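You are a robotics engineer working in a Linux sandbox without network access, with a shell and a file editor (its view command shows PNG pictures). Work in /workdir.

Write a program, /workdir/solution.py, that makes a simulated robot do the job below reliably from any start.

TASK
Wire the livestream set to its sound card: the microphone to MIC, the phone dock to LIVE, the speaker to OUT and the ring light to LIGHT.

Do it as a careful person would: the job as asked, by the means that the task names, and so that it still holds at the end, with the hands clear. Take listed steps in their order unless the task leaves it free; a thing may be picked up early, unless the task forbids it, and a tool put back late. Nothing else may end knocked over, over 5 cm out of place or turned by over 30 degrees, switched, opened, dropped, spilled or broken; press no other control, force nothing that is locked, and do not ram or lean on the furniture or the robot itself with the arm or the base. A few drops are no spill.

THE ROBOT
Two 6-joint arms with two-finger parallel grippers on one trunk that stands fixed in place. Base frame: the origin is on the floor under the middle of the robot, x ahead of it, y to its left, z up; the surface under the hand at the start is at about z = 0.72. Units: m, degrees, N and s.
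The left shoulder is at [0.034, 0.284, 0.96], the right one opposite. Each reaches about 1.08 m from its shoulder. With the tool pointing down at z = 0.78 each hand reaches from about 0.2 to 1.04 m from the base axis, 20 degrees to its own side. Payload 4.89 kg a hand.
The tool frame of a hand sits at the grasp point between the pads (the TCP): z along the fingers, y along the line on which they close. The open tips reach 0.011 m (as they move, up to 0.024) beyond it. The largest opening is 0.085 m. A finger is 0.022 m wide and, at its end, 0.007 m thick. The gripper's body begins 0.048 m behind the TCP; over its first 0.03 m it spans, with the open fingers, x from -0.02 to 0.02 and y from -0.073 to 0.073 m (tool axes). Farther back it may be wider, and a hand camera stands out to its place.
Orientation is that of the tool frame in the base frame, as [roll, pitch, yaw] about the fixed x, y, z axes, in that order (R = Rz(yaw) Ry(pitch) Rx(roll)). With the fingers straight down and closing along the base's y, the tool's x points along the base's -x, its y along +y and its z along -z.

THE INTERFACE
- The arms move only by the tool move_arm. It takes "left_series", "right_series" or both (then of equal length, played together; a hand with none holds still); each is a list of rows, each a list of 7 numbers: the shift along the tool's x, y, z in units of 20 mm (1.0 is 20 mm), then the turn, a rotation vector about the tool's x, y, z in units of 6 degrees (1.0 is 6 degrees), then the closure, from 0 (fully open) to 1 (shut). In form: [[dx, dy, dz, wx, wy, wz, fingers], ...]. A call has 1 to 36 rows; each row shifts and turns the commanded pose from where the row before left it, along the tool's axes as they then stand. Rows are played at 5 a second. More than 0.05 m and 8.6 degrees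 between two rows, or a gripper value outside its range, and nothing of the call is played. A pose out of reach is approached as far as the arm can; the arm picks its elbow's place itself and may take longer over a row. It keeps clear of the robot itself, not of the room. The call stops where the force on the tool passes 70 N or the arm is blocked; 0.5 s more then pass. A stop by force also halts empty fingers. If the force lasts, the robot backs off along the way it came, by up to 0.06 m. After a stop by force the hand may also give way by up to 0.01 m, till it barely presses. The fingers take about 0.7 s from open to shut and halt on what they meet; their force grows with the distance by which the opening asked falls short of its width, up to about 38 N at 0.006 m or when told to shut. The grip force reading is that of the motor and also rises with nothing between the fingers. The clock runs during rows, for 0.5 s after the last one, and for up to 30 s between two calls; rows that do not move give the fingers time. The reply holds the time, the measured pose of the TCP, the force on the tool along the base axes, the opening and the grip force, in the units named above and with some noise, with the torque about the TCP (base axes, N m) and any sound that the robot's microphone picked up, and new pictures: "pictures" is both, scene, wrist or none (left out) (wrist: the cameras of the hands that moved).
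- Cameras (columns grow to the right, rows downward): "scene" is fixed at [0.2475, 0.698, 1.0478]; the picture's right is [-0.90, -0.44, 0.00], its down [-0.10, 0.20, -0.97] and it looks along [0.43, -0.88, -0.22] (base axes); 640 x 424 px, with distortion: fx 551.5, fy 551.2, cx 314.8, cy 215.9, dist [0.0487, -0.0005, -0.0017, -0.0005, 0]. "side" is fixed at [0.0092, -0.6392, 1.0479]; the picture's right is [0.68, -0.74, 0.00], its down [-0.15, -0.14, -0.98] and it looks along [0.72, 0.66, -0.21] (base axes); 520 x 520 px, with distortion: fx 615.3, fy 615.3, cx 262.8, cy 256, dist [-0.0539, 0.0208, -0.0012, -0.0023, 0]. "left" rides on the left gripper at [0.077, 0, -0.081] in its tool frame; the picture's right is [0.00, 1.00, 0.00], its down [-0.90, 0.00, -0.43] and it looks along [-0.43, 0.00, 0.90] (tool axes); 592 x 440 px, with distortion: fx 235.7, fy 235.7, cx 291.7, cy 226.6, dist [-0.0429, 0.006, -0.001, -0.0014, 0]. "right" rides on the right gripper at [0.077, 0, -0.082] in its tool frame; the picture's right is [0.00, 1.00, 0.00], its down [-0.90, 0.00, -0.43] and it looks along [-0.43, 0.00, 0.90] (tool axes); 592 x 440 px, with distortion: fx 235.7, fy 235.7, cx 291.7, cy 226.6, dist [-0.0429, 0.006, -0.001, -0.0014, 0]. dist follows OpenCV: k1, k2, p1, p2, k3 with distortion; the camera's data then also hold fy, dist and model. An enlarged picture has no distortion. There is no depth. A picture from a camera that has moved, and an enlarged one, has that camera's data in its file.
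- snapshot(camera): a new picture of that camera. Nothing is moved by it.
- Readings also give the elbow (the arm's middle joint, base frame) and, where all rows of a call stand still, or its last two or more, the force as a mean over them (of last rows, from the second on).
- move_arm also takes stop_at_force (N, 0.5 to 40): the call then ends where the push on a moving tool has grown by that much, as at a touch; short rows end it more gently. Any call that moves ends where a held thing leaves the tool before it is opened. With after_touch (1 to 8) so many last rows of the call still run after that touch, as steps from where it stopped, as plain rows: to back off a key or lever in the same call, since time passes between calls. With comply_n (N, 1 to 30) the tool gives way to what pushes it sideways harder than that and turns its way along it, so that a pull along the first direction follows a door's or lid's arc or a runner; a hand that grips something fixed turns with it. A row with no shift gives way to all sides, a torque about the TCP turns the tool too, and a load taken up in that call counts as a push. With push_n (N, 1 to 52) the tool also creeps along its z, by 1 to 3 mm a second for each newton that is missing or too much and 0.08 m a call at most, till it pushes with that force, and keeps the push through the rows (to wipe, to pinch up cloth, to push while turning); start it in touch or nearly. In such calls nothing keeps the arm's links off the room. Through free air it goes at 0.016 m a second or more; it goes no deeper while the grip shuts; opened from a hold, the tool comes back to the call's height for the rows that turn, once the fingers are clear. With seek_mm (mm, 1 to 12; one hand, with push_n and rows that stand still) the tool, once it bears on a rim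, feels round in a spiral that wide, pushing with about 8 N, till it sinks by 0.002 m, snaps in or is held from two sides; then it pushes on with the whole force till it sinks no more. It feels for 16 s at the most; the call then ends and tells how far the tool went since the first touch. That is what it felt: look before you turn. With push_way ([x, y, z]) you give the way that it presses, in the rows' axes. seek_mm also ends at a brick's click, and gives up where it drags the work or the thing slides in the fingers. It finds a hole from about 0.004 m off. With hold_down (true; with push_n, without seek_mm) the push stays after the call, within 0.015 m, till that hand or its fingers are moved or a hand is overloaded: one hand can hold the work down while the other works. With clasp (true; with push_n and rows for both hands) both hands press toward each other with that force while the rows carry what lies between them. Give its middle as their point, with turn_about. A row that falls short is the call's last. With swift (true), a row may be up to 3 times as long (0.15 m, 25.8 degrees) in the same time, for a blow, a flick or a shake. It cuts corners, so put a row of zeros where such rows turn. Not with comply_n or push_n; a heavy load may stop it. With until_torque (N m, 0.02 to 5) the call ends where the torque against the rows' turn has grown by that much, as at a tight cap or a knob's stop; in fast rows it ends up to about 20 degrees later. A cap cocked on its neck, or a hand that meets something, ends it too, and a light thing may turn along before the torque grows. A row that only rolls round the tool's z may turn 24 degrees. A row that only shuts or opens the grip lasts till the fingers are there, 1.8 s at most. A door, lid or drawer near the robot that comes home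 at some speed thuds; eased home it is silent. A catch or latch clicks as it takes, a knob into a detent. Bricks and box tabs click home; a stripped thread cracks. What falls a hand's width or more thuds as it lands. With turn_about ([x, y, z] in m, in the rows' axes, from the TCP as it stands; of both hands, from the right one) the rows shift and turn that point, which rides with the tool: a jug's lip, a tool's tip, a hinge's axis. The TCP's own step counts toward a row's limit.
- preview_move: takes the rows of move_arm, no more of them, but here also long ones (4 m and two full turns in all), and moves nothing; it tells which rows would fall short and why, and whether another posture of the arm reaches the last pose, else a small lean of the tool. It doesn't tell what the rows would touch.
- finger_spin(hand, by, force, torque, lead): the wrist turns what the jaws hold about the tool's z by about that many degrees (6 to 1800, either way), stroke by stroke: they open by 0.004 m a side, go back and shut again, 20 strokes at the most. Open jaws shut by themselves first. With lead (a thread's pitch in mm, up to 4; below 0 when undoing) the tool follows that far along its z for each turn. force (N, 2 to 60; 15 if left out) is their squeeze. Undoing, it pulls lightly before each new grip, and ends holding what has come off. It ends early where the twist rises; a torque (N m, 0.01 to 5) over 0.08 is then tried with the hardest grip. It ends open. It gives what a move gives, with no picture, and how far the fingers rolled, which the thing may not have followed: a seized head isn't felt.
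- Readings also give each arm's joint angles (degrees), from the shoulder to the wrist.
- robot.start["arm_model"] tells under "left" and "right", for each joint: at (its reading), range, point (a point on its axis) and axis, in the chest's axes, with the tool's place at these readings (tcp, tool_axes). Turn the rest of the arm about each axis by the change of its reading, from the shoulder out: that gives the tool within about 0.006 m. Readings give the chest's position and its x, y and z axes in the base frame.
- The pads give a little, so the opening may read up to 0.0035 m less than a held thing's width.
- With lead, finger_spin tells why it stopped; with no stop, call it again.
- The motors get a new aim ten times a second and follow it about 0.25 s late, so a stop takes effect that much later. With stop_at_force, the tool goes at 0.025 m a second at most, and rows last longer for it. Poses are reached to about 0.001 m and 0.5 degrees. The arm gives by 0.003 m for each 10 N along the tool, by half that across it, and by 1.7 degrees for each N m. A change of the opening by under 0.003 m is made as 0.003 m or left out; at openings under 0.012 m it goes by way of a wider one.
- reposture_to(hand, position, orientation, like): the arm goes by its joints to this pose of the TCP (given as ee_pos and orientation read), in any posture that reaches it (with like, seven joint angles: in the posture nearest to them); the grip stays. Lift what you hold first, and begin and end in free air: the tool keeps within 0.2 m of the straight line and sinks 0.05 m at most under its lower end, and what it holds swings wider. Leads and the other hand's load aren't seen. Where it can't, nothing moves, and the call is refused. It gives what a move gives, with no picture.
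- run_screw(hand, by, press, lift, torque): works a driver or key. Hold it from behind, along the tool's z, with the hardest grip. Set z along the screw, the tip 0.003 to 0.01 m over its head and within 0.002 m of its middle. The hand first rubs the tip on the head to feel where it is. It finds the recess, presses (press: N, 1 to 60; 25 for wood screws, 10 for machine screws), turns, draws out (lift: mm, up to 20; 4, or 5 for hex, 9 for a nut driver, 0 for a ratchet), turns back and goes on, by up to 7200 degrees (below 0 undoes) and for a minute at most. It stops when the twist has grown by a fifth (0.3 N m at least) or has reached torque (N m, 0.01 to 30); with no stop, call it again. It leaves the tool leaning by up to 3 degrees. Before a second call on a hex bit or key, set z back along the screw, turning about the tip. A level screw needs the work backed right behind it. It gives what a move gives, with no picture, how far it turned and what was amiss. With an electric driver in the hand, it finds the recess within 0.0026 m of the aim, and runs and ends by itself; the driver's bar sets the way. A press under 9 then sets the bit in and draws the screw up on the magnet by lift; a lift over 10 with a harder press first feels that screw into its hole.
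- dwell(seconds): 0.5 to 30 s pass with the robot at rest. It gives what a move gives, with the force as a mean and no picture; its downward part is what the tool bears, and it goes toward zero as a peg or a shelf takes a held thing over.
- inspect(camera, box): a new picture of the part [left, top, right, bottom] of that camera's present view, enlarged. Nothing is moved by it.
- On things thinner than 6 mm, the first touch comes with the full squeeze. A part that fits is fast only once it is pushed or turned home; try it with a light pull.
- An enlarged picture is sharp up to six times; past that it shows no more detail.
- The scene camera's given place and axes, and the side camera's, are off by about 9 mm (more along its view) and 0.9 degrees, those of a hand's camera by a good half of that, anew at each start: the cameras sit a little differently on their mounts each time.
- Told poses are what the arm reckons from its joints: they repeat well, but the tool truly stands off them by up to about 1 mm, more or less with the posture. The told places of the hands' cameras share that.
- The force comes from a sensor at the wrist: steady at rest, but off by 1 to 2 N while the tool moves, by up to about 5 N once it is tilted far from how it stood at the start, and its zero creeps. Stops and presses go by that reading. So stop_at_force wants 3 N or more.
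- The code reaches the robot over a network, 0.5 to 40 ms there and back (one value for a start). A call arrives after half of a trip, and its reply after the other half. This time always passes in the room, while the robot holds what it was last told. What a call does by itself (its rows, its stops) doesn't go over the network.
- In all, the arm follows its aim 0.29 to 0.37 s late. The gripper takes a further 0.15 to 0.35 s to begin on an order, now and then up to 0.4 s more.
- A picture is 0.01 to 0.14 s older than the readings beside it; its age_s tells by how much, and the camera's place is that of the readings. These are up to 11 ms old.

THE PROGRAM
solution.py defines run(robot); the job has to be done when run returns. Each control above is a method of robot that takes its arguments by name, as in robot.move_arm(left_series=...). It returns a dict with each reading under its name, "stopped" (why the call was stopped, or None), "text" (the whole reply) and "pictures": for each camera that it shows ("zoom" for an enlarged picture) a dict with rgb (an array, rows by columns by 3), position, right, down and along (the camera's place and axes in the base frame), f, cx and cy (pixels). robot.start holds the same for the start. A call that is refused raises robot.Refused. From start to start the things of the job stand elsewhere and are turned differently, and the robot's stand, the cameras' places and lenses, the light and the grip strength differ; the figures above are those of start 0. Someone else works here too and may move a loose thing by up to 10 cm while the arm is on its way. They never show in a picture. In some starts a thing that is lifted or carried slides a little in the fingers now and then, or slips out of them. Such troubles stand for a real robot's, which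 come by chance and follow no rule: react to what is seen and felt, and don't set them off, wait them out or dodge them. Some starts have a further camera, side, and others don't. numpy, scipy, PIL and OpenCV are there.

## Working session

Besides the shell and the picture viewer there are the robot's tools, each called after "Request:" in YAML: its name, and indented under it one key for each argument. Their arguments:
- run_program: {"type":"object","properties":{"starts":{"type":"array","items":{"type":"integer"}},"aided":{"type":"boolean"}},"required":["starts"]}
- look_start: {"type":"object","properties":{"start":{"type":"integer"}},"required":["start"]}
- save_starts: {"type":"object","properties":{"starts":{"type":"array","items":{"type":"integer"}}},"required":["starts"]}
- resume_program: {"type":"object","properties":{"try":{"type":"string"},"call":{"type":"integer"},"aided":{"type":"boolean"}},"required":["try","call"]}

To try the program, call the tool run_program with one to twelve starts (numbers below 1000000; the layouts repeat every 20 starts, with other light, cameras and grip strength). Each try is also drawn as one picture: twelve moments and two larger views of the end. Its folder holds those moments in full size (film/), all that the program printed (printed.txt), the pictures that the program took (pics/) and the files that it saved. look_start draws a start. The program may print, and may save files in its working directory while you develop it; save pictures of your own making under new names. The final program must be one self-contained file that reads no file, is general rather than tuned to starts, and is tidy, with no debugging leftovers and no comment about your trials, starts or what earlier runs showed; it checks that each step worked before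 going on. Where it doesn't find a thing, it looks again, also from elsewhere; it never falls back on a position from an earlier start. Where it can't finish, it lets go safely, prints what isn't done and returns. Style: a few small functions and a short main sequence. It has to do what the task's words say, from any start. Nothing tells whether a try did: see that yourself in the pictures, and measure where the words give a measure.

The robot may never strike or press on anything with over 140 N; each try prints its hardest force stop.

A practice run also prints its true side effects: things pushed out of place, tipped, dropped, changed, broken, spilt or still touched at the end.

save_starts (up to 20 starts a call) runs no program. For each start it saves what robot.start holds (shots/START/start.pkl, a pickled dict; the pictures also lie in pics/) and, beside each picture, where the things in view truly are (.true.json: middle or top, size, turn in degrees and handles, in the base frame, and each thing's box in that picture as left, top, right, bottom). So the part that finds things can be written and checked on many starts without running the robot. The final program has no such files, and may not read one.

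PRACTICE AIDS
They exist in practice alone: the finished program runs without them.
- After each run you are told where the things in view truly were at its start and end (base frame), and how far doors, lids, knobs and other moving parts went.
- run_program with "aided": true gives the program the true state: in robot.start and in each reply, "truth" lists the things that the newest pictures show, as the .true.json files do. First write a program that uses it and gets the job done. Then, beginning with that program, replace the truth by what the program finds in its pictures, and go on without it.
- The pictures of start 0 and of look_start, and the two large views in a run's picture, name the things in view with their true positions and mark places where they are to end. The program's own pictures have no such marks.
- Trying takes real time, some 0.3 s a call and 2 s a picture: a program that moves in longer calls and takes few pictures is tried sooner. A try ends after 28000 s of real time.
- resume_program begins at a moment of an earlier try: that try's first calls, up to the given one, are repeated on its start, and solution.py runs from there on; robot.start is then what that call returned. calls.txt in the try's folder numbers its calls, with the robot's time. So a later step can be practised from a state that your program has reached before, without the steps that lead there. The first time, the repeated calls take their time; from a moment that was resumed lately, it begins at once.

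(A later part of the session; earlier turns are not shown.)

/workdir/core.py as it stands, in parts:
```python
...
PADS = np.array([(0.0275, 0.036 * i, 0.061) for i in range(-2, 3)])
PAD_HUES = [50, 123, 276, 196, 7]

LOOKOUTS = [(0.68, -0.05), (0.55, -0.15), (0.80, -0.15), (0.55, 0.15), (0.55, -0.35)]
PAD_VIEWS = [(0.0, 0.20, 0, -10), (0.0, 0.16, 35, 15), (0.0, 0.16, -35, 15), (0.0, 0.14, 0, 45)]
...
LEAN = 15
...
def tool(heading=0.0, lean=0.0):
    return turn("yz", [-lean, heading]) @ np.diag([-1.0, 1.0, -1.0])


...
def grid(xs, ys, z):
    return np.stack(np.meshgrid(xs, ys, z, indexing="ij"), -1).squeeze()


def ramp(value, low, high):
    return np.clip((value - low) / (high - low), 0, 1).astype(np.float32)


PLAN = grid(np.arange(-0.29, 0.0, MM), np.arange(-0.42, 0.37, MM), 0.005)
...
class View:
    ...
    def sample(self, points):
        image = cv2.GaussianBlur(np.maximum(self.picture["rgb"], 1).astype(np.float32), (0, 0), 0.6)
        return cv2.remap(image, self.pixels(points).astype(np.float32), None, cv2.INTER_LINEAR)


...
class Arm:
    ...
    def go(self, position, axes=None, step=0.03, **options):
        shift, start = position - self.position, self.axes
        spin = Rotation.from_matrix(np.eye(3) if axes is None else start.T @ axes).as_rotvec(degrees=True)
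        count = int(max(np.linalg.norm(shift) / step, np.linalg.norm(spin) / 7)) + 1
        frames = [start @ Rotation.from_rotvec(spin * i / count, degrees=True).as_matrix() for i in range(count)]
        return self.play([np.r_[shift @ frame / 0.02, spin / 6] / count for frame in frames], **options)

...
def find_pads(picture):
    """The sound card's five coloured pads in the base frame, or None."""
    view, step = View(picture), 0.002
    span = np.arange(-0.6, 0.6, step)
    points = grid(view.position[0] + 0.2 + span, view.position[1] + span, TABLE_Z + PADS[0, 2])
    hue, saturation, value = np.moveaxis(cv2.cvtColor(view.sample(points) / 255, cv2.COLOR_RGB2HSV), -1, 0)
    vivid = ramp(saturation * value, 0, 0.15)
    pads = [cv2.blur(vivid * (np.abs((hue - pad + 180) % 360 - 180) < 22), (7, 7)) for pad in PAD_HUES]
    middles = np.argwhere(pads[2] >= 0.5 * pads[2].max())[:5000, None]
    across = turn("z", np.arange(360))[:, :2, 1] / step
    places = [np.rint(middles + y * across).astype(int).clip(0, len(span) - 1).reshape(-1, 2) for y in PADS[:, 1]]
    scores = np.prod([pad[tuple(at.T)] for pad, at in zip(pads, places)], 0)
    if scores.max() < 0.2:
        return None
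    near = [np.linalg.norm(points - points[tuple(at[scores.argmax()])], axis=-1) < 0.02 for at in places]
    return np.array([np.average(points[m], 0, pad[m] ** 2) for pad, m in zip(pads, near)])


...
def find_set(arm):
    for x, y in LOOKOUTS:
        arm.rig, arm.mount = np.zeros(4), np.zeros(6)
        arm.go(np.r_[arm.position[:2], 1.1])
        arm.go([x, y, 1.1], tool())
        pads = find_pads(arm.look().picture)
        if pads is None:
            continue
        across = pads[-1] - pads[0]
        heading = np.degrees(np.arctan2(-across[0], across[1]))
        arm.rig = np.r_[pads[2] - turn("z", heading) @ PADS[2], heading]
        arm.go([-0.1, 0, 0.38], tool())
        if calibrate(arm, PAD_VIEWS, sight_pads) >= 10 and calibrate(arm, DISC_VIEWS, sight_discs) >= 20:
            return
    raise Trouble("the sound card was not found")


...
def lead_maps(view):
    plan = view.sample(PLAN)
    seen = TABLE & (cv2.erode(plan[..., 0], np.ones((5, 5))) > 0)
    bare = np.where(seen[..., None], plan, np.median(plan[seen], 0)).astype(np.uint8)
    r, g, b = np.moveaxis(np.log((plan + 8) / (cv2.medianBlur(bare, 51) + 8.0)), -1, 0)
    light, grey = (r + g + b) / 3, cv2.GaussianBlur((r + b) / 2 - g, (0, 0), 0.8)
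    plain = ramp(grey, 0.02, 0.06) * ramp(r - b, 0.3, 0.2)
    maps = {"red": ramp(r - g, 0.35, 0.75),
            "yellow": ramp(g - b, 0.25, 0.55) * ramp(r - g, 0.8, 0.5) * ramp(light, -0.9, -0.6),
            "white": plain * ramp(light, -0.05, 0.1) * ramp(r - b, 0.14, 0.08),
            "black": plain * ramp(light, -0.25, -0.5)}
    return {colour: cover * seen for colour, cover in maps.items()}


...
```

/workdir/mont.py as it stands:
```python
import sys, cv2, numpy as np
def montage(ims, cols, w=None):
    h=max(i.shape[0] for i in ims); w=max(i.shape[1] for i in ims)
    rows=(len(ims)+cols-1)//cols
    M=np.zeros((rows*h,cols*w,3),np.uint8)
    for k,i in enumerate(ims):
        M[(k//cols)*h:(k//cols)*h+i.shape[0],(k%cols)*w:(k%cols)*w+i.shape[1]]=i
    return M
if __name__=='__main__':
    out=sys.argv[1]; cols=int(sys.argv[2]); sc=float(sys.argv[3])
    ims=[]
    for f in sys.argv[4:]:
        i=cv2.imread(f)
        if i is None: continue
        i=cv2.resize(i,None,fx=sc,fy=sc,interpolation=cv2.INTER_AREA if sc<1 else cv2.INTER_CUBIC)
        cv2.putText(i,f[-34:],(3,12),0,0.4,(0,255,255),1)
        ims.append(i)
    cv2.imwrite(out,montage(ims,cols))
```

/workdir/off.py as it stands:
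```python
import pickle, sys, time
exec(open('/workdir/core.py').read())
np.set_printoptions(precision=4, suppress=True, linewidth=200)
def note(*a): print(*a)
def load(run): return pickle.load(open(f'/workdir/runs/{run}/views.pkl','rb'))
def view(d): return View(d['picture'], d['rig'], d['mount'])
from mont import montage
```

Request:
run_program:
  starts: [21,22,23,24,25,26,27,28,29,30]
  aided: true

```text
start 21: the program ran to its end; ended at 54 s after 49 calls; force stops 0; side effects: none; picture: runs/011_start21/film.png
truly, at the start (base frame, m): red lead middle [0.505, 0.16, 0.725]; red plug middle [0.592, 0.219, 0.727], turned -84.0 degrees; red plug middle [0.614, 0.127, 0.727], turned -84.0 degrees; white lead middle [0.541, 0.108, 0.723]; white plug middle [0.623, 0.162, 0.725], turned -85.0 degrees; white plug middle [0.632, 0.07, 0.725], turned -85.0 degrees; yellow lead middle [0.522, -0.022, 0.723]; yellow plug middle [0.608, 0.032, 0.726], turned -85.0 degrees; yellow plug middle [0.617, -0.06, 0.726], turned -85.0 degrees; black lead middle [0.466, -0.175, 0.723]; black plug middle [0.56, -0.141, 0.725], turned -97.0 degrees; black plug middle [0.548, -0.232, 0.726], turned -97.0 degrees; shadow drum middle [0.57, -0.405, 0.759], turned -90.0 degrees; phin leaflet middle [0.884, 0.04, 0.853], turned 90.0 degrees
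truly, at the end (base frame, m): red lead middle [0.505, 0.16, 0.725]; red plug middle [0.592, 0.219, 0.727], turned -84.0 degrees; red plug middle [0.614, 0.127, 0.727], turned -84.0 degrees; white lead middle [0.541, 0.108, 0.723]; white plug middle [0.623, 0.162, 0.725], turned -85.0 degrees; white plug middle [0.632, 0.07, 0.725], turned -85.0 degrees; yellow lead middle [0.522, -0.022, 0.723]; yellow plug middle [0.608, 0.032, 0.726], turned -85.0 degrees; yellow plug middle [0.617, -0.06, 0.726], turned -85.0 degrees; black lead middle [0.466, -0.175, 0.723]; black plug middle [0.56, -0.141, 0.725], turned -97.0 degrees; black plug middle [0.548, -0.232, 0.726], turned -97.0 degrees; shadow drum middle [0.57, -0.405, 0.759], turned -90.0 degrees; electric candle middle [0.525, -0.49, 0.762], turned -90.0 degrees; green lantern roof middle [0.705, -0.505, 0.741], turned -90.0 degrees; sweets tray leaflet middle [0.884, -0.4, 0.853], turned 90.0 degrees

start 22: the program ran to its end; ended at 51 s after 46 calls; force stops 0; side effects: none; picture: runs/011_start22/film.png
truly, at the start (base frame, m): red lead middle [0.533, 0.232, 0.723]; red plug middle [0.642, 0.229, 0.727], turned -117.0 degrees; red plug middle [0.601, 0.147, 0.727], turned -116.0 degrees; white lead middle [0.57, 0.081, 0.723]; white plug middle [0.668, 0.095, 0.725], turned -110.0 degrees; white plug middle [0.636, 0.008, 0.725], turned -110.0 degrees; yellow lead middle [0.545, -0.034, 0.723]; yellow plug middle [0.645, -0.051, 0.726], turned -126.0 degrees; yellow plug middle [0.59, -0.125, 0.726], turned -126.0 degrees; black lead middle [0.605, -0.24, 0.723]; black plug middle [0.703, -0.221, 0.725], turned -107.0 degrees; black plug middle [0.677, -0.309, 0.726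], turned -106.0 degrees; shadow drum middle [0.62, -0.455, 0.759], turned -90.0 degrees; electric candle middle [0.575, -0.54, 0.762], turned -90.0 degrees; sweets tray leaflet middle [0.934, -0.45, 0.853], turned 90.0 degrees; green lantern roof middle [0.755, -0.555, 0.741], turned -90.0 degrees
truly, at the end (base frame, m): red lead middle [0.533, 0.232, 0.723]; red plug middle [0.642, 0.229, 0.727], turned -117.0 degrees; red plug middle [0.601, 0.147, 0.727], turned -116.0 degrees; white lead middle [0.57, 0.081, 0.723]; white plug middle [0.668, 0.095, 0.725], turned -110.0 degrees; white plug middle [0.636, 0.008, 0.725], turned -110.0 degrees; yellow lead middle [0.545, -0.034, 0.723]; yellow plug middle [0.645, -0.051, 0.726], turned -126.0 degrees; yellow plug middle [0.59, -0.125, 0.726], turned -126.0 degrees; black lead middle [0.605, -0.24, 0.723]; black plug middle [0.703, -0.221, 0.725], turned -107.0 degrees; black plug middle [0.677, -0.309, 0.726], turned -106.0 degrees; shadow drum middle [0.62, -0.455, 0.759], turned -90.0 degrees; electric candle middle [0.575, -0.54, 0.762], turned -90.0 degrees; green lantern roof middle [0.755, -0.555, 0.741], turned -90.0 degrees; sweets tray leaflet middle [0.934, -0.45, 0.853], turned 90.0 degrees

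start 23: the program ran to its end; ended at 55 s after 49 calls; force stops 0; side effects: none; picture: runs/011_start23/film.png
truly, at the start (base frame, m): red lead middle [0.409, -0.229, 0.719]; red plug middle [0.357, -0.133, 0.727], turned 3.0 degrees; red plug middle [0.449, -0.128, 0.727], turned 3.0 degrees; white lead middle [0.615, -0.099, 0.724]; white plug middle [0.601, -0.001, 0.725], turned -20.0 degrees; white plug middle [0.688, -0.032, 0.725], turned -20.0 degrees; yellow lead middle [0.684, -0.127, 0.723]; yellow plug middle [0.645, -0.034, 0.726], turned -4.0 degrees; yellow plug middle [0.737, -0.04, 0.726], turned -4.0 degrees; black lead middle [0.855, -0.13, 0.723]; black plug middle [0.813, -0.039, 0.725], turned -3.0 degrees; black plug middle [0.905, -0.044, 0.726], turned -3.0 degrees; phin leaflet middle [0.61, 0.234, 0.853], turned -180.0 degrees; gold phin cup middle [0.455, 0.405, 0.75], turned -180.0 degrees
truly, at the end (base frame, m): red lead middle [0.409, -0.229, 0.719]; red plug middle [0.357, -0.133, 0.727], turned 3.0 degrees; red plug middle [0.449, -0.128, 0.727], turned 3.0 degrees; white lead middle [0.615, -0.099, 0.724]; white plug middle [0.601, -0.001, 0.725], turned -20.0 degrees; white plug middle [0.688, -0.032, 0.725], turned -20.0 degrees; yellow lead middle [0.684, -0.127, 0.723]; yellow plug middle [0.645, -0.034, 0.726], turned -4.0 degrees; yellow plug middle [0.737, -0.04, 0.726], turned -4.0 degrees; black lead middle [0.855, -0.13, 0.723]; black plug middle [0.813, -0.039, 0.725], turned -3.0 degrees; black plug middle [0.905, -0.044, 0.726], turned -3.0 degrees; shadow drum middle [1.055, -0.08, 0.759], turned 0.0 degrees; electric candle middle [1.14, -0.125, 0.762], turned 0.0 degrees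; green lantern roof middle [1.155, 0.055, 0.741], turned 0.0 degrees; sweets tray leaflet middle [1.05, 0.234, 0.853], turned -180.0 degrees

start 24: the program ran to its end; ended at 56 s after 49 calls; force stops 0; side effects: none; picture: runs/011_start24/film.png
truly, at the start (base frame, m): red lead middle [0.524, 0.223, 0.723]; red plug middle [0.63, 0.25, 0.727], turned -101.0 degrees; red plug middle [0.612, 0.16, 0.727], turned -101.0 degrees; white lead middle [0.528, 0.084, 0.723]; white plug middle [0.625, 0.102, 0.725], turned -108.0 degrees; white plug middle [0.597, 0.014, 0.725], turned -108.0 degrees; yellow lead middle [0.532, -0.126, 0.723]; yellow plug middle [0.614, -0.066, 0.726], turned -81.0 degrees; yellow plug middle [0.629, -0.157, 0.726], turned -81.0 degrees; black lead middle [0.485, -0.297, 0.723]; black plug middle [0.567, -0.241, 0.725], turned -83.0 degrees; black plug middle [0.578, -0.332, 0.726], turned -83.0 degrees; shadow drum middle [0.57, -0.505, 0.759], turned -90.0 degrees; sweets tray leaflet middle [0.884, -0.5, 0.853], turned 90.0 degrees; green lantern roof middle [0.705, -0.605, 0.741], turned -90.0 degrees; electric candle middle [0.525, -0.59, 0.762], turned -90.0 degrees
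truly, at the end (base frame, m): red lead middle [0.524, 0.223, 0.723]; red plug middle [0.63, 0.25, 0.727], turned -101.0 degrees; red plug middle [0.612, 0.16, 0.727], turned -101.0 degrees; white lead middle [0.528, 0.084, 0.723]; white plug middle [0.625, 0.102, 0.725], turned -108.0 degrees; white plug middle [0.597, 0.014, 0.725], turned -108.0 degrees; yellow lead middle [0.532, -0.126, 0.723]; yellow plug middle [0.614, -0.066, 0.726], turned -81.0 degrees; yellow plug middle [0.629, -0.157, 0.726], turned -81.0 degrees; black lead middle [0.485, -0.297, 0.723]; black plug middle [0.567, -0.241, 0.725], turned -83.0 degrees; black plug middle [0.578, -0.332, 0.726], turned -83.0 degrees; shadow drum middle [0.57, -0.505, 0.759], turned -90.0 degrees; electric candle middle [0.525, -0.59, 0.762], turned -90.0 degrees; green lantern roof middle [0.705, -0.605, 0.741], turned -90.0 degrees; sweets tray leaflet middle [0.884, -0.5, 0.853], turned 90.0 degrees

start 25: the program ran to its end; ended at 49 s after 46 calls; force stops 0; side effects: none; picture: runs/011_start25/film.png
truly, at the start (base frame, m): red lead middle [0.562, 0.256, 0.723]; red plug middle [0.671, 0.248, 0.727], turned -119.0 degrees; red plug middle [0.626, 0.168, 0.727], turned -119.0 degrees; white lead middle [0.507, 0.011, 0.722]; white plug middle [0.545, 0.093, 0.725], turned -62.0 degrees; white plug middle [0.622, 0.008, 0.725], turned -72.0 degrees; yellow lead middle [0.539, 0.014, 0.724]; yellow plug middle [0.647, 0.043, 0.726], turned -96.0 degrees; yellow plug middle [0.611, -0.04, 0.726], turned -91.0 degrees; black lead middle [0.618, -0.315, 0.723]; black plug middle [0.688, -0.244, 0.725], turned -73.0 degrees; black plug middle [0.716, -0.332, 0.726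], turned -72.0 degrees; shadow drum middle [0.62, -0.455, 0.759], turned -90.0 degrees
truly, at the end (base frame, m): red lead middle [0.562, 0.256, 0.723]; red plug middle [0.671, 0.248, 0.727], turned -119.0 degrees; red plug middle [0.626, 0.168, 0.727], turned -119.0 degrees; white lead middle [0.507, 0.011, 0.722]; white plug middle [0.545, 0.093, 0.725], turned -62.0 degrees; white plug middle [0.622, 0.008, 0.725], turned -72.0 degrees; yellow lead middle [0.539, 0.014, 0.724]; yellow plug middle [0.647, 0.043, 0.726], turned -96.0 degrees; yellow plug middle [0.611, -0.04, 0.726], turned -91.0 degrees; black lead middle [0.618, -0.315, 0.723]; black plug middle [0.688, -0.244, 0.725], turned -73.0 degrees; black plug middle [0.716, -0.332, 0.726], turned -72.0 degrees; shadow drum middle [0.62, -0.455, 0.759], turned -90.0 degrees; electric candle middle [0.575, -0.54, 0.762], turned -90.0 degrees; green lantern roof middle [0.755, -0.555, 0.741], turned -90.0 degrees; sweets tray leaflet middle [0.934, -0.45, 0.853], turned 90.0 degrees

start 26: the program ran to its end; ended at 53 s after 46 calls; force stops 0; side effects: none; picture: runs/011_start26/film.png
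truly, at the start (base frame, m): red lead middle [0.586, 0.27, 0.723]; red plug middle [0.695, 0.278, 0.727], turned -111.0 degrees; red plug middle [0.662, 0.192, 0.727], turned -111.0 degrees; white lead middle [0.567, -0.056, 0.724]; white plug middle [0.652, -0.005, 0.725], turned -87.0 degrees; white plug middle [0.657, -0.097, 0.725], turned -88.0 degrees; yellow lead middle [0.545, -0.05, 0.726]; yellow plug middle [0.615, -0.045, 0.726], turned 112.0 degrees; yellow plug middle [0.619, -0.104, 0.732], turned 36.0 degrees; black lead middle [0.513, -0.186, 0.723]; black plug middle [0.607, -0.19, 0.725], turned -126.0 degrees; black plug middle [0.568, -0.277, 0.726], turned -124.0 degrees; shadow drum middle [0.62, -0.455, 0.759], turned -90.0 degrees; green lantern roof middle [0.755, -0.555, 0.741], turned -90.0 degrees; electric candle middle [0.575, -0.54, 0.762], turned -90.0 degrees; sweets tray leaflet middle [0.934, -0.45, 0.853], turned 90.0 degrees
truly, at the end (base frame, m): red lead middle [0.586, 0.27, 0.723]; red plug middle [0.695, 0.278, 0.727], turned -111.0 degrees; red plug middle [0.662, 0.192, 0.727], turned -111.0 degrees; white lead middle [0.567, -0.056, 0.724]; white plug middle [0.652, -0.005, 0.725], turned -87.0 degrees; white plug middle [0.657, -0.097, 0.725], turned -88.0 degrees; yellow lead middle [0.545, -0.05, 0.726]; yellow plug middle [0.615, -0.045, 0.726], turned 112.0 degrees; yellow plug middle [0.619, -0.104, 0.732], turned 36.0 degrees; black lead middle [0.513, -0.186, 0.723]; black plug middle [0.607, -0.19, 0.725], turned -126.0 degrees; black plug middle [0.568, -0.277, 0.726], turned -124.0 degrees; shadow drum middle [0.62, -0.455, 0.759], turned -90.0 degrees; electric candle middle [0.575, -0.54, 0.762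], turned -90.0 degrees; green lantern roof middle [0.755, -0.555, 0.741], turned -90.0 degrees; sweets tray leaflet middle [0.934, -0.45, 0.853], turned 90.0 degrees

start 27: the program ran to its end; ended at 53 s after 46 calls; force stops 0; side effects: none; picture: runs/011_start27/film.png
truly, at the start (base frame, m): red lead middle [0.586, 0.235, 0.723]; red plug middle [0.648, 0.325, 0.727], turned -59.0 degrees; red plug middle [0.695, 0.246, 0.727], turned -59.0 degrees; white lead middle [0.606, 0.022, 0.723]; white plug middle [0.689, 0.075, 0.725], turned -86.0 degrees; white plug middle [0.696, -0.017, 0.725], turned -86.0 degrees; yellow lead middle [0.552, 0.025, 0.724]; yellow plug middle [0.655, 0.025, 0.726], turned -115.0 degrees; yellow plug middle [0.613, -0.056, 0.726], turned -116.0 degrees; black lead middle [0.601, -0.237, 0.723]; black plug middle [0.683, -0.181, 0.725], turned -83.0 degrees; black plug middle [0.694, -0.272, 0.726], turned -83.0 degrees; shadow drum middle [0.62, -0.405, 0.759], turned -90.0 degrees; electric candle middle [0.575, -0.49, 0.762], turned -90.0 degrees
truly, at the end (base frame, m): red lead middle [0.586, 0.235, 0.723]; red plug middle [0.648, 0.325, 0.727], turned -59.0 degrees; red plug middle [0.695, 0.246, 0.727], turned -59.0 degrees; white lead middle [0.606, 0.022, 0.723]; white plug middle [0.689, 0.075, 0.725], turned -86.0 degrees; white plug middle [0.696, -0.017, 0.725], turned -86.0 degrees; yellow lead middle [0.552, 0.025, 0.724]; yellow plug middle [0.655, 0.025, 0.726], turned -115.0 degrees; yellow plug middle [0.613, -0.056, 0.726], turned -116.0 degrees; black lead middle [0.601, -0.237, 0.723]; black plug middle [0.683, -0.181, 0.725], turned -83.0 degrees; black plug middle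 [0.694, -0.272, 0.726], turned -83.0 degrees; shadow drum middle [0.62, -0.405, 0.759], turned -90.0 degrees; electric candle middle [0.575, -0.49, 0.762], turned -90.0 degrees; green lantern roof middle [0.755, -0.505, 0.741], turned -90.0 degrees; sweets tray leaflet middle [0.934, -0.4, 0.853], turned 90.0 degrees

start 28: the program crashed; ended at 24 s after 17 calls; force stops 0; side effects: none; picture: runs/011_start28/film.png
truly, at the start (base frame, m): red lead middle [0.539, 0.215, 0.723]; red plug middle [0.639, 0.258, 0.727], turned -92.0 degrees; red plug middle [0.636, 0.166, 0.727], turned -92.0 degrees; white lead middle [0.609, 0.019, 0.723]; white plug middle [0.693, 0.063, 0.725], turned -87.0 degrees; white plug middle [0.698, -0.029, 0.725], turned -87.0 degrees; yellow lead middle [0.519, -0.034, 0.723]; yellow plug middle [0.588, 0.042, 0.726], turned -69.0 degrees; yellow plug middle [0.621, -0.044, 0.726], turned -69.0 degrees; black lead middle [0.586, -0.16, 0.723]; black plug middle [0.678, -0.12, 0.725], turned -94.0 degrees; black plug middle [0.672, -0.211, 0.726], turned -94.0 degrees; shadow drum middle [0.62, -0.455, 0.759], turned -90.0 degrees; electric candle middle [0.575, -0.54, 0.762], turned -90.0 degrees
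truly, at the end (base frame, m): red lead middle [0.539, 0.215, 0.723]; red plug middle [0.639, 0.258, 0.727], turned -92.0 degrees; red plug middle [0.636, 0.166, 0.727], turned -92.0 degrees; white lead middle [0.609, 0.019, 0.723]; white plug middle [0.693, 0.063, 0.725], turned -87.0 degrees; white plug middle [0.698, -0.029, 0.725], turned -87.0 degrees; yellow lead middle [0.519, -0.034, 0.723]; yellow plug middle [0.588, 0.042, 0.726], turned -69.0 degrees; yellow plug middle [0.621, -0.044, 0.726], turned -69.0 degrees; black lead middle [0.586, -0.16, 0.723]; black plug middle [0.678, -0.12, 0.725], turned -94.0 degrees; black plug middle [0.672, -0.211, 0.726], turned -94.0 degrees; shadow drum middle [0.62, -0.455, 0.759], turned -90.0 degrees; electric candle middle [0.575, -0.54, 0.762], turned -90.0 degrees
Traceback (most recent call last):
  File "solution.py", line 487, in run
    try: _run(_ROBOT[0])
         ~~~~^^^^^^^^^^^
  File "solution.py", line 452, in run
    find_set(arm)
    ~~~~~~~~^^^^^
  File "solution.py", line 236, in find_set
    raise Trouble("the sound card was not found")
<run_path>.Trouble: the sound card was not found

start 29: the program ran to its end; ended at 56 s after 49 calls; force stops 0; side effects: none; picture: runs/011_start29/film.png
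truly, at the start (base frame, m): red lead middle [0.374, -0.193, 0.723]; red plug middle [0.356, -0.086, 0.727], turned -15.0 degrees; red plug middle [0.444, -0.11, 0.727], turned -15.0 degrees; white lead middle [0.685, -0.166, 0.724]; white plug middle [0.605, -0.109, 0.725], turned 26.0 degrees; white plug middle [0.688, -0.067, 0.725], turned 26.0 degrees; yellow lead middle [0.681, -0.098, 0.723]; yellow plug middle [0.622, -0.015, 0.726], turned 9.0 degrees; yellow plug middle [0.713, -0.002, 0.726], turned 9.0 degrees; black lead middle [0.844, -0.114, 0.723]; black plug middle [0.805, -0.022, 0.725], turned -5.0 degrees; black plug middle [0.896, -0.029, 0.726], turned -4.0 degrees; phin leaflet middle [0.61, 0.234, 0.853], turned -180.0 degrees; gold phin cup middle [0.455, 0.405, 0.75], turned -180.0 degrees; blue phin lid middle [0.34, 0.39, 0.737], turned -180.0 degrees
truly, at the end (base frame, m): red lead middle [0.374, -0.193, 0.723]; red plug middle [0.356, -0.086, 0.727], turned -15.0 degrees; red plug middle [0.444, -0.11, 0.727], turned -15.0 degrees; white lead middle [0.685, -0.166, 0.724]; white plug middle [0.605, -0.109, 0.725], turned 26.0 degrees; white plug middle [0.688, -0.067, 0.725], turned 26.0 degrees; yellow lead middle [0.681, -0.098, 0.723]; yellow plug middle [0.622, -0.015, 0.726], turned 9.0 degrees; yellow plug middle [0.713, -0.002, 0.726], turned 9.0 degrees; black lead middle [0.844, -0.114, 0.723]; black plug middle [0.805, -0.022, 0.725], turned -5.0 degrees; black plug middle [0.896, -0.029, 0.726], turned -4.0 degrees; shadow drum middle [1.055, -0.08, 0.759], turned 0.0 degrees; electric candle middle [1.14, -0.125, 0.762], turned 0.0 degrees; green lantern roof middle [1.155, 0.055, 0.741], turned 0.0 degrees; sweets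 tray leaflet middle [1.05, 0.234, 0.853], turned -180.0 degrees

start 30: the program ran to its end; ended at 52 s after 46 calls; force stops 0; side effects: none; picture: runs/011_start30/film.png
truly, at the start (base frame, m): red lead middle [0.531, 0.162, 0.723]; red plug middle [0.635, 0.196, 0.727], turned -97.0 degrees; red plug middle [0.623, 0.105, 0.727], turned -97.0 degrees; white lead middle [0.61, 0.0, 0.723]; white plug middle [0.698, 0.045, 0.725], turned -91.0 degrees; white plug middle [0.696, -0.047, 0.725], turned -91.0 degrees; yellow lead middle [0.549, -0.021, 0.724]; yellow plug middle [0.64, 0.025, 0.726], turned -89.0 degrees; yellow plug middle [0.64, -0.067, 0.726], turned -90.0 degrees; black lead middle [0.554, -0.217, 0.723]; black plug middle [0.628, -0.149, 0.725], turned -75.0 degrees; black plug middle [0.652, -0.238, 0.726], turned -75.0 degrees; shadow drum middle [0.62, -0.405, 0.759], turned -90.0 degrees; electric candle middle [0.575, -0.49, 0.762], turned -90.0 degrees
truly, at the end (base frame, m): red lead middle [0.531, 0.162, 0.723]; red plug middle [0.635, 0.196, 0.727], turned -97.0 degrees; red plug middle [0.623, 0.105, 0.727], turned -97.0 degrees; white lead middle [0.61, 0.0, 0.723]; white plug middle [0.698, 0.045, 0.725], turned -91.0 degrees; white plug middle [0.696, -0.047, 0.725], turned -91.0 degrees; yellow lead middle [0.549, -0.021, 0.724]; yellow plug middle [0.64, 0.025, 0.726], turned -89.0 degrees; yellow plug middle [0.64, -0.067, 0.726], turned -90.0 degrees; black lead middle [0.554, -0.217, 0.723]; black plug middle [0.628, -0.149, 0.725], turned -75.0 degrees; black plug middle [0.652, -0.238, 0.726], turned -75.0 degrees; shadow drum middle [0.62, -0.405, 0.759], turned -90.0 degrees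; electric candle middle [0.575, -0.49, 0.762], turned -90.0 degrees; green lantern roof middle [0.755, -0.505, 0.741], turned -90.0 degrees; sweets tray leaflet middle [0.934, -0.4, 0.853], turned 90.0 degrees
```

```bash
cd /workdir; for s in 21 22 23 24 25 26 27 28 29 30; do echo $s; cut -c1-170 runs/011_start$s/log.txt; done; cat > t1.py <<'E'
exec(open('off.py').read())
V=load('011_start28')
cv2.imwrite('v/m.png', montage([d['picture']['rgb'][...,::-1] for d in V],3))
E
python3 t1.py
```

```text
21
[  6] calibrated 20 20 0.1996 [ 0.6917  0.0402  0.7211 -0.3905] [ 0.0019 -0.0025 -0.0026  0.0918 -0.0826 -0.2377]
[ 13] calibrated 35 35 0.1986 [0.6926 0.0408 0.7218 0.033 ] [ 0.0035 -0.0029 -0.0019 -0.1655 -0.415  -0.4524]
22
[  5] calibrated 20 20 0.3118 [ 0.7416 -0.0115  0.719  -0.0273] [ 0.0045 -0.0017 -0.0008 -0.0926  0.4412 -0.0959]
[ 12] calibrated 36 36 0.2512 [ 0.7422 -0.0102  0.7194  0.052 ] [ 0.0053 -0.002  -0.0013 -0.0747  0.4209 -0.0186]
23
[  6] calibrated 20 20 0.2585 [ 0.6107  0.041   0.7196 89.8693] [ 0.0002  0.0013  0.0018 -0.0515  0.1803  0.0908]
[ 13] calibrated 35 35 0.2089 [ 0.6105  0.042   0.7199 90.0459] [0.0006 0.0021 0.0013 0.1369 0.1088 0.0852]
24
[  6] calibrated 20 20 0.149 [ 0.6919 -0.0605  0.719  -0.0639] [ 0.0004 -0.0011  0.0063 -0.0849 -0.3452  0.1635]
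[ 13] calibrated 37 37 0.2166 [ 0.6919 -0.06    0.72   -0.0095] [ 0.0024 -0.0001  0.0068  0.0998 -0.8211  0.1279]
25
[  5] calibrated 20 20 0.339 [ 0.7411 -0.0103  0.7192  0.2688] [ 0.002   0.0011 -0.0042  0.1932  0.2165 -0.0079]
[ 12] calibrated 39 39 0.2505 [ 0.7418 -0.0095  0.7205  0.0661] [ 0.0016  0.0016 -0.0058  0.2018  0.439   0.1862]
26
[  5] calibrated 20 20 0.178 [ 0.7419 -0.0102  0.7187 -0.263 ] [ 0.0015 -0.0044  0.005   0.723   0.1592  0.1196]
[ 12] calibrated 36 36 0.1685 [ 0.742  -0.01    0.72   -0.0202] [ 0.0017 -0.0045  0.0069  0.5614  0.1097  0.0495]
27
[  5] calibrated 20 20 0.2623 [0.7417 0.0389 0.7196 0.1567] [ 0.0009 -0.0011  0.0009 -0.3732  0.6778  0.3703]
[ 12] calibrated 37 37 0.2238 [ 0.7418  0.0396  0.7194 -0.0546] [ 0.0021 -0.0022  0.0013 -0.4301  0.4961  0.5551]
28
29
[  6] calibrated 20 20 0.2224 [ 0.6115  0.0422  0.7201 90.0783] [ 0.0042  0.0039  0.0142 -0.1091  0.3556  0.0347]
[ 13] calibrated 35 35 0.33 [ 0.6115  0.0428  0.7206 90.0778] [ 0.0035  0.0045  0.0155 -0.0548  0.5208  0.0892]
30
[  5] calibrated 20 20 0.1554 [0.7416 0.0381 0.7183 0.0713] [-0.006  -0.0044  0.0052  0.1208  0.1951 -0.3873]
[ 12] calibrated 37 37 0.2505 [0.7419 0.039  0.7194 0.0594] [-0.005  -0.0042  0.0061  0.0616  0.0235 -0.2848]
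```

View /workdir/v/m.png

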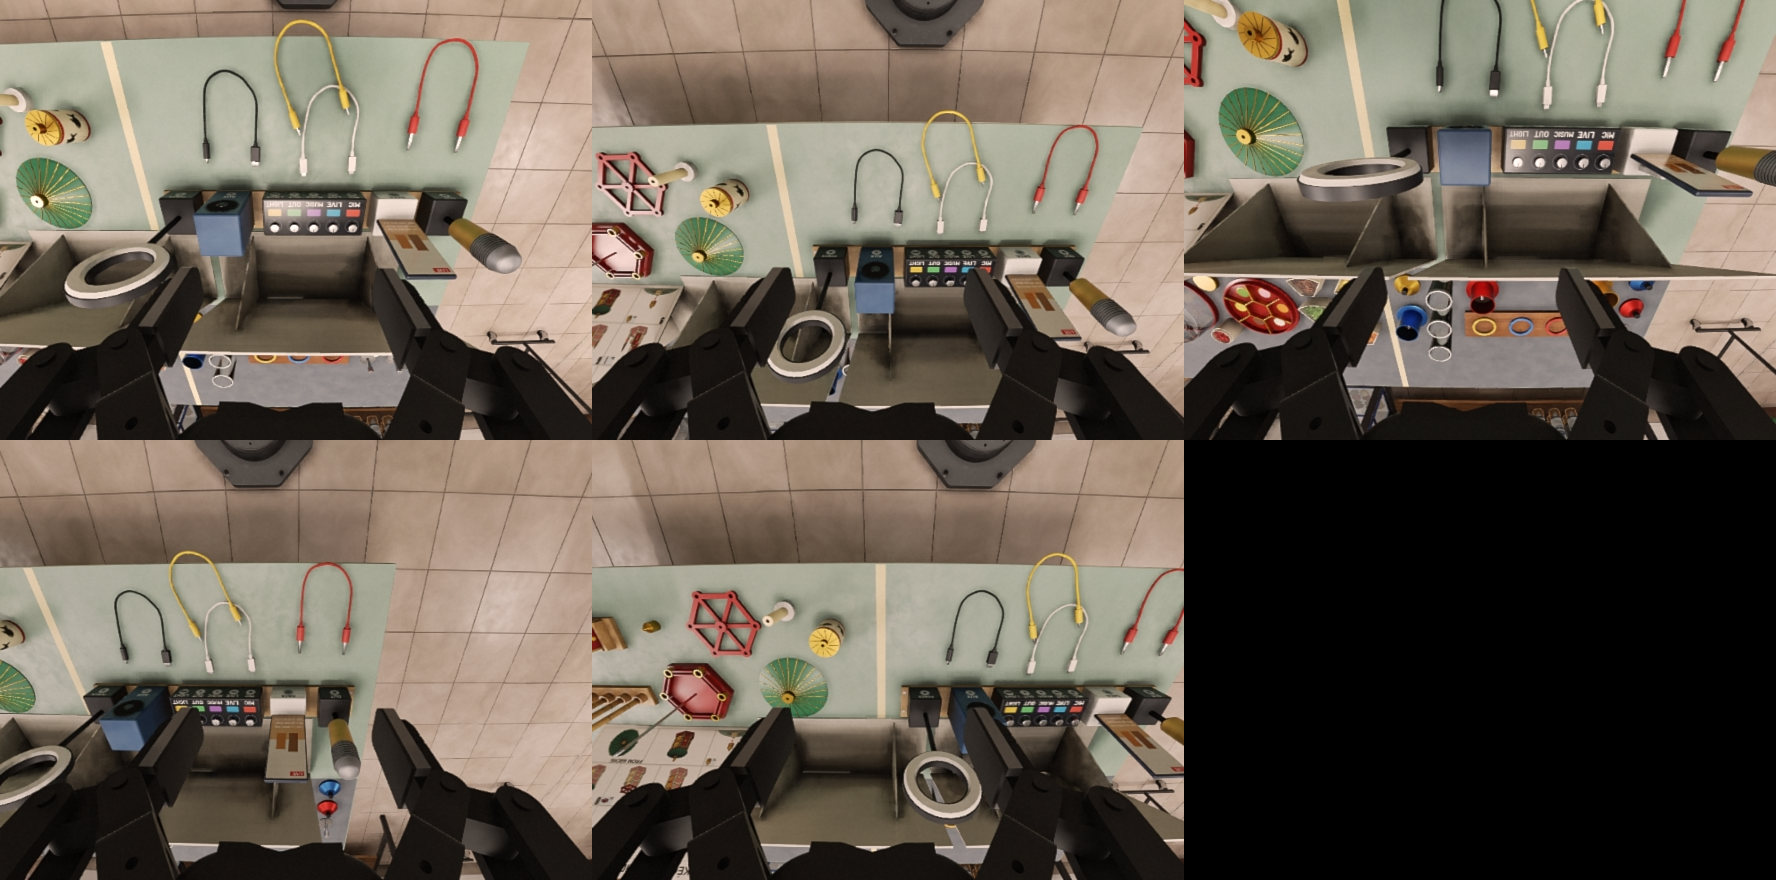

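```bash
cd /workdir && cat > t1.py <<'E'
exec(open('off.py').read())
for s in (21,22,23,24,25,26,27,28,29,30):
    V=load(f'011_start{s}')
    rig=V[-1]['rig'] if s!=28 else np.array([0.742,-0.01,0.72,0]); mount=V[-1]['mount']
    for k in ([0,2] if s!=28 else range(5)):
        v=View(V[k]['picture'],rig,mount)
        P=PADS[:,None,None]+grid(np.linspace(-.003,.003,5),np.linspace(-.005,.005,5),0.0)
        c=np.array([np.median(v.sample(p).reshape(-1,3),0) for p in P])
        hsv=cv2.cvtColor((c[None]/255).astype(np.float32),cv2.COLOR_RGB2HSV)[0]
        print(s,k,hsv[:,0].round(), (hsv[:,1]*hsv[:,2]).round(2), 'mean', c.mean(0).round(), 'img', V[k]['picture']['rgb'].reshape(-1,3).mean(0).round())
E
python3 t1.py
```

```text
21 0 [ 35.  99. 297. 194.   8.] [0.1  0.09 0.12 0.26 0.39] mean [135. 123. 122.] img [85. 84. 74.]
21 2 [ 48. 119. 290. 194.   8.] [0.39 0.2  0.18 0.31 0.4 ] mean [108. 101.  85.] img [78. 77. 67.]
22 0 [ 46. 137. 271. 196.   6.] [0.16 0.12 0.15 0.37 0.42] mean [189. 184. 184.] img [122. 127. 120.]
22 2 [ 52. 131. 277. 195.   6.] [0.54 0.34 0.31 0.55 0.5 ] mean [165. 168. 150.] img [108. 117. 110.]
23 0 [ 35.  64. 341. 199.  10.] [0.16 0.05 0.05 0.1  0.38] mean [232. 213. 205.] img [123. 116. 102.]
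23 2 [ 49. 118. 291. 194.   8.] [0.52 0.28 0.25 0.43 0.54] mean [152. 143. 121.] img [114. 112.  99.]
24 0 [ 53. 166. 239. 199.   7.] [0.11 0.   0.   0.19 0.41] mean [236. 224. 220.] img [131. 136. 125.]
24 2 [ 53. 127. 277. 196.   8.] [0.48 0.31 0.28 0.49 0.5 ] mean [148. 148. 130.] img [107. 114. 104.]
25 0 [ 41. 106. 294. 195.   7.] [0.23 0.12 0.14 0.32 0.47] mean [182. 167. 162.] img [118. 116. 104.]
25 2 [ 48. 120. 287. 195.   7.] [0.52 0.28 0.25 0.39 0.52] mean [165. 156. 134.] img [103. 106.  95.]
26 0 [ 51. 133. 272. 197.   6.] [0.18 0.14 0.16 0.36 0.41] mean [162. 158. 156.] img [109. 113. 104.]
26 2 [ 53. 127. 276. 197.   8.] [0.52 0.33 0.3  0.48 0.49] mean [159. 160. 141.] img [104. 114. 104.]
27 0 [ 47. 127. 278. 195.   7.] [0.19 0.16 0.19 0.38 0.44] mean [158. 153. 150.] img [113. 116. 107.]
27 2 [ 52. 126. 279. 195.   7.] [0.39 0.23 0.22 0.41 0.4 ] mean [139. 138. 125.] img [90. 96. 89.]
28 0 [ 31.  63. 325. 195.   7.] [0.21 0.09 0.12 0.17 0.41] mean [180. 157. 150.] img [134. 124. 109.]
28 1 [ 44. 111. 299. 211.  23.] [0.27 0.14 0.14 0.07 0.11] mean [84. 78. 67.] img [129. 117. 102.]
28 2 [ 37. 100. 306. 192.   8.] [0.27 0.17 0.18 0.31 0.48] mean [166. 149. 140.] img [116. 107.  94.]
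28 3 [ 30.  73. 303. 198.   7.] [0.08 0.04 0.07 0.14 0.25] mean [65. 54. 54.] img [127. 114. 100.]
28 4 [ 45. 113. 300. 194.   7.] [0.36 0.18 0.16 0.29 0.4 ] mean [122. 111.  97.] img [121. 109.  94.]
29 0 [ 41. 192. 241. 205.   2.] [0.04 0.07 0.08 0.23 0.29] mean [206. 200. 208.] img [122. 125. 122.]
29 2 [ 53. 134. 273. 198.   5.] [0.47 0.32 0.32 0.54 0.49] mean [150. 151. 139.] img [105. 112. 109.]
30 0 [ 48. 123. 282. 196.   7.] [0.26 0.2  0.22 0.42 0.5 ] mean [163. 155. 150.] img [115. 117. 106.]
30 2 [ 51. 125. 281. 195.   7.] [0.48 0.29 0.26 0.45 0.45] mean [134. 133. 115.] img [88. 93. 85.]
```

```bash
cd /workdir && cat > t1.py <<'E'
exec(open('off.py').read())
for s in (21,22,23,24,25,26,27,28,29,30):
    V=load(f'011_start{s}')
    rig=V[-1]['rig'] if s!=28 else np.array([0.742,-0.01,0.72,0]); mount=V[-1]['mount']
    for k in ([0,1,2,3,4] if s!=28 else range(5)):
        v=View(V[k]['picture'],rig,mount)
        P=PADS[:,None,None]+grid(np.linspace(-.003,.003,5),np.linspace(-.005,.005,5),0.0)
        c=np.array([np.median(v.sample(p).reshape(-1,3),0) for p in P])
        m=V[k]['picture']['rgb'].reshape(-1,3).mean(0)
        c=c*m.mean()/m
        hsv=cv2.cvtColor((c[None]/255).astype(np.float32),cv2.COLOR_RGB2HSV)[0]
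        print(s,k,hsv[:,0].round(), (hsv[:,1]*hsv[:,2]).round(2), 'mean', c.mean(0).round())
E
python3 t1.py
```

```text
21 0 [308. 164. 271. 204.   4.] [0.03 0.07 0.18 0.33 0.34] mean [128. 119. 134.]
21 1 [ 51. 135. 271. 202.   5.] [0.32 0.21 0.25 0.39 0.34] mean [105. 104. 100.]
21 2 [ 48. 132. 275. 202.   5.] [0.34 0.2  0.24 0.38 0.36] mean [102.  97.  93.]
21 3 [ 47. 129. 279. 202.   4.] [0.39 0.21 0.26 0.4  0.37] mean [111. 104.  99.]
21 4 [ 47. 132. 275. 202.   5.] [0.33 0.21 0.27 0.41 0.38] mean [109. 103. 101.]
22 0 [ 30. 154. 273. 203.   2.] [0.15 0.09 0.2  0.39 0.42] mean [191. 178. 189.]
22 1 [ 47. 134. 278. 199.   5.] [0.55 0.31 0.36 0.58 0.58] mean [179. 170. 162.]
22 2 [ 45. 131. 283. 200.   4.] [0.57 0.29 0.35 0.54 0.53] mean [172. 160. 151.]
22 3 [ 44. 132. 281. 200.   4.] [0.49 0.28 0.34 0.53 0.54] mean [165. 152. 148.]
22 4 [ 44. 137. 274. 202.   2.] [0.44 0.24 0.33 0.49 0.48] mean [176. 164. 164.]
23 0 [292. 214. 238. 215. 359.] [0.02 0.13 0.15 0.25 0.26] mean [215. 209. 228.]
23 1 [ 52. 138. 267. 204.   1.] [0.36 0.23 0.28 0.41 0.28] mean [139. 141. 139.]
23 2 [ 49. 132. 275. 203.   4.] [0.45 0.26 0.33 0.52 0.48] mean [145. 138. 133.]
23 3 [ 46. 129. 279. 203.   4.] [0.51 0.27 0.34 0.52 0.48] mean [151. 141. 135.]
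23 4 [ 46. 131. 277. 203.   4.] [0.39 0.23 0.31 0.47 0.45] mean [130. 121. 119.]
24 0 [ 14. 268. 270. 215.   1.] [0.07 0.08 0.08 0.23 0.39] mean [236. 215. 229.]
24 1 [ 50. 135. 272. 202.   4.] [0.4  0.28 0.34 0.54 0.48] mean [157. 154. 152.]
24 2 [ 48. 131. 276. 202.   5.] [0.48 0.27 0.33 0.52 0.5 ] mean [150. 141. 135.]
24 3 [ 46. 129. 281. 201.   4.] [0.51 0.26 0.33 0.52 0.49] mean [150. 140. 133.]
24 4 [ 46. 131. 277. 202.   4.] [0.48 0.28 0.36 0.55 0.53] mean [159. 148. 145.]
25 0 [ 34. 157. 270. 204.   3.] [0.13 0.1  0.22 0.4  0.41] mean [174. 162. 175.]
25 1 [ 47. 132. 276. 202.   5.] [0.47 0.27 0.33 0.52 0.47] mean [155. 148. 143.]
25 2 [ 45. 128. 280. 204.   3.] [0.49 0.26 0.32 0.44 0.49] mean [163. 149. 143.]
25 3 [ 45. 131. 277. 203.   4.] [0.43 0.25 0.31 0.47 0.46] mean [147. 137. 134.]
25 4 [ 43. 135. 275. 205.   1.] [0.37 0.2  0.3  0.39 0.37] mean [144. 133. 135.]
26 0 [ 36. 153. 270. 205.   2.] [0.15 0.11 0.22 0.4  0.4 ] mean [162. 151. 163.]
26 1 [ 47. 131. 276. 203.   4.] [0.46 0.26 0.33 0.48 0.45] mean [146. 137. 133.]
26 2 [ 45. 128. 279. 204.   4.] [0.53 0.28 0.36 0.5  0.51] mean [164. 151. 145.]
26 3 [ 45. 132. 276. 204.   3.] [0.43 0.23 0.32 0.49 0.46] mean [142. 131. 130.]
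26 4 [ 43. 133. 274. 206.   3.] [0.39 0.21 0.3  0.45 0.43] mean [162. 150. 152.]
27 0 [ 38. 142. 272. 202.   4.] [0.16 0.14 0.24 0.42 0.42] mean [157. 148. 157.]
27 1 [ 47. 133. 277. 200.   5.] [0.43 0.23 0.32 0.5  0.48] mean [160. 152. 148.]
27 2 [ 45. 129. 280. 201.   4.] [0.39 0.2  0.27 0.43 0.41] mean [141. 132. 129.]
27 3 [ 45. 133. 277. 203.   4.] [0.42 0.24 0.3  0.45 0.45] mean [171. 161. 158.]
27 4 [ 45. 137. 274. 205.   2.] [0.36 0.22 0.25 0.39 0.38] mean [153. 146. 144.]
28 0 [ 18. 182. 265. 207.   1.] [0.05 0.06 0.16 0.29 0.3 ] mean [164. 155. 169.]
28 1 [ 51. 139. 269. 215.  14.] [0.2  0.15 0.2  0.12 0.05] mean [76. 77. 77.]
28 2 [ 41. 144. 270. 202.   4.] [0.11 0.16 0.25 0.42 0.38] mean [151. 147. 158.]
28 3 [ 32. 129. 268. 205.   2.] [0.02 0.02 0.1  0.2  0.18] mean [58. 54. 62.]
28 4 [ 53. 139. 268. 203.   2.] [0.26 0.19 0.24 0.41 0.29] mean [109. 110. 111.]
29 0 [  9. 211. 250. 209. 360.] [0.04 0.07 0.1  0.24 0.29] mean [207. 197. 210.]
29 1 [ 51. 138. 270. 202.   1.] [0.39 0.24 0.27 0.41 0.29] mean [149. 149. 145.]
29 2 [ 47. 132. 279. 200.   4.] [0.51 0.28 0.33 0.52 0.52] mean [156. 146. 139.]
29 3 [ 45. 129. 281. 201.   3.] [0.57 0.3  0.36 0.56 0.54] mean [168. 156. 148.]
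29 4 [ 45. 132. 279. 201.   4.] [0.46 0.27 0.32 0.5  0.49] mean [144. 134. 130.]
30 0 [ 40. 140. 274. 204.   3.] [0.21 0.18 0.29 0.47 0.46] mean [160. 149. 159.]
30 1 [ 47. 132. 276. 202.   4.] [0.48 0.27 0.33 0.52 0.5 ] mean [144. 135. 129.]
30 2 [ 45. 129. 279. 202.   3.] [0.48 0.25 0.31 0.48 0.44] mean [135. 126. 120.]
30 3 [ 45. 132. 276. 203.   4.] [0.44 0.26 0.34 0.51 0.49] mean [142. 132. 130.]
30 4 [ 45. 136. 273. 205.   1.] [0.38 0.22 0.27 0.4  0.35] mean [149. 142. 142.]
```

```bash
cd /workdir && python3 - <<'E'
s=open('core.py').read()
s=s.replace("PAD_HUES = [50, 123, 276, 196, 7]","PAD_HUES = [46, 133, 275, 203, 4]")
s=s.replace("""    hue, saturation, value = np.moveaxis(cv2.cvtColor(view.sample(points) / 255, cv2.COLOR_RGB2HSV), -1, 0)
""","""    cast = picture["rgb"].mean((0, 1)).astype(np.float32)
    balanced = view.sample(points) / 255 * cast.mean() / cast
    hue, saturation, value = np.moveaxis(cv2.cvtColor(balanced, cv2.COLOR_RGB2HSV), -1, 0)
""")
s=s.replace("LOOKOUTS = [(0.68, -0.05), (0.55, -0.15), (0.80, -0.15), (0.55, 0.15), (0.55, -0.35)]","LOOKOUTS = [(0.58, -0.05), (0.55, -0.20), (0.70, -0.20), (0.50, 0.15), (0.45, -0.05), (0.55, -0.35)]")
s=s.replace("arm.go([x, y, 1.1], tool())","arm.go([x, y, 1.1], tool(0, LEAN))")
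s=s.replace('''"black": plain * ramp(light, -0.25, -0.5)}''','''"black": np.maximum(plain * ramp(light, -0.1, -0.25), ramp(light, -0.75, -1.1) * ramp(r - g, 0.3, 0.2))}''')
open('core.py','w').write(s)
E
cat > t1.py <<'E'
exec(open('off.py').read())
COL={'red':(0,0,255),'white':(255,255,255),'yellow':(0,255,255),'black':(255,120,0)}
def paint(m): return np.clip(sum(m[c][...,None]*np.array(COL[c]) for c in COL),0,255).astype(np.uint8)
ims=[]
for s in (21,23,25,26,27,29):
    V=load(f'011_start{s}')
    v=view(V[-6]); plan=v.sample(PLAN)[...,::-1].astype(np.uint8); m=lead_maps(v)
    ims.append(np.hstack([plan[::-1,::-1], paint(m)[::-1,::-1]]))
cv2.imwrite('v/m.png', montage(ims,1))
E
python3 t1.py
```

```text
(no output)
```

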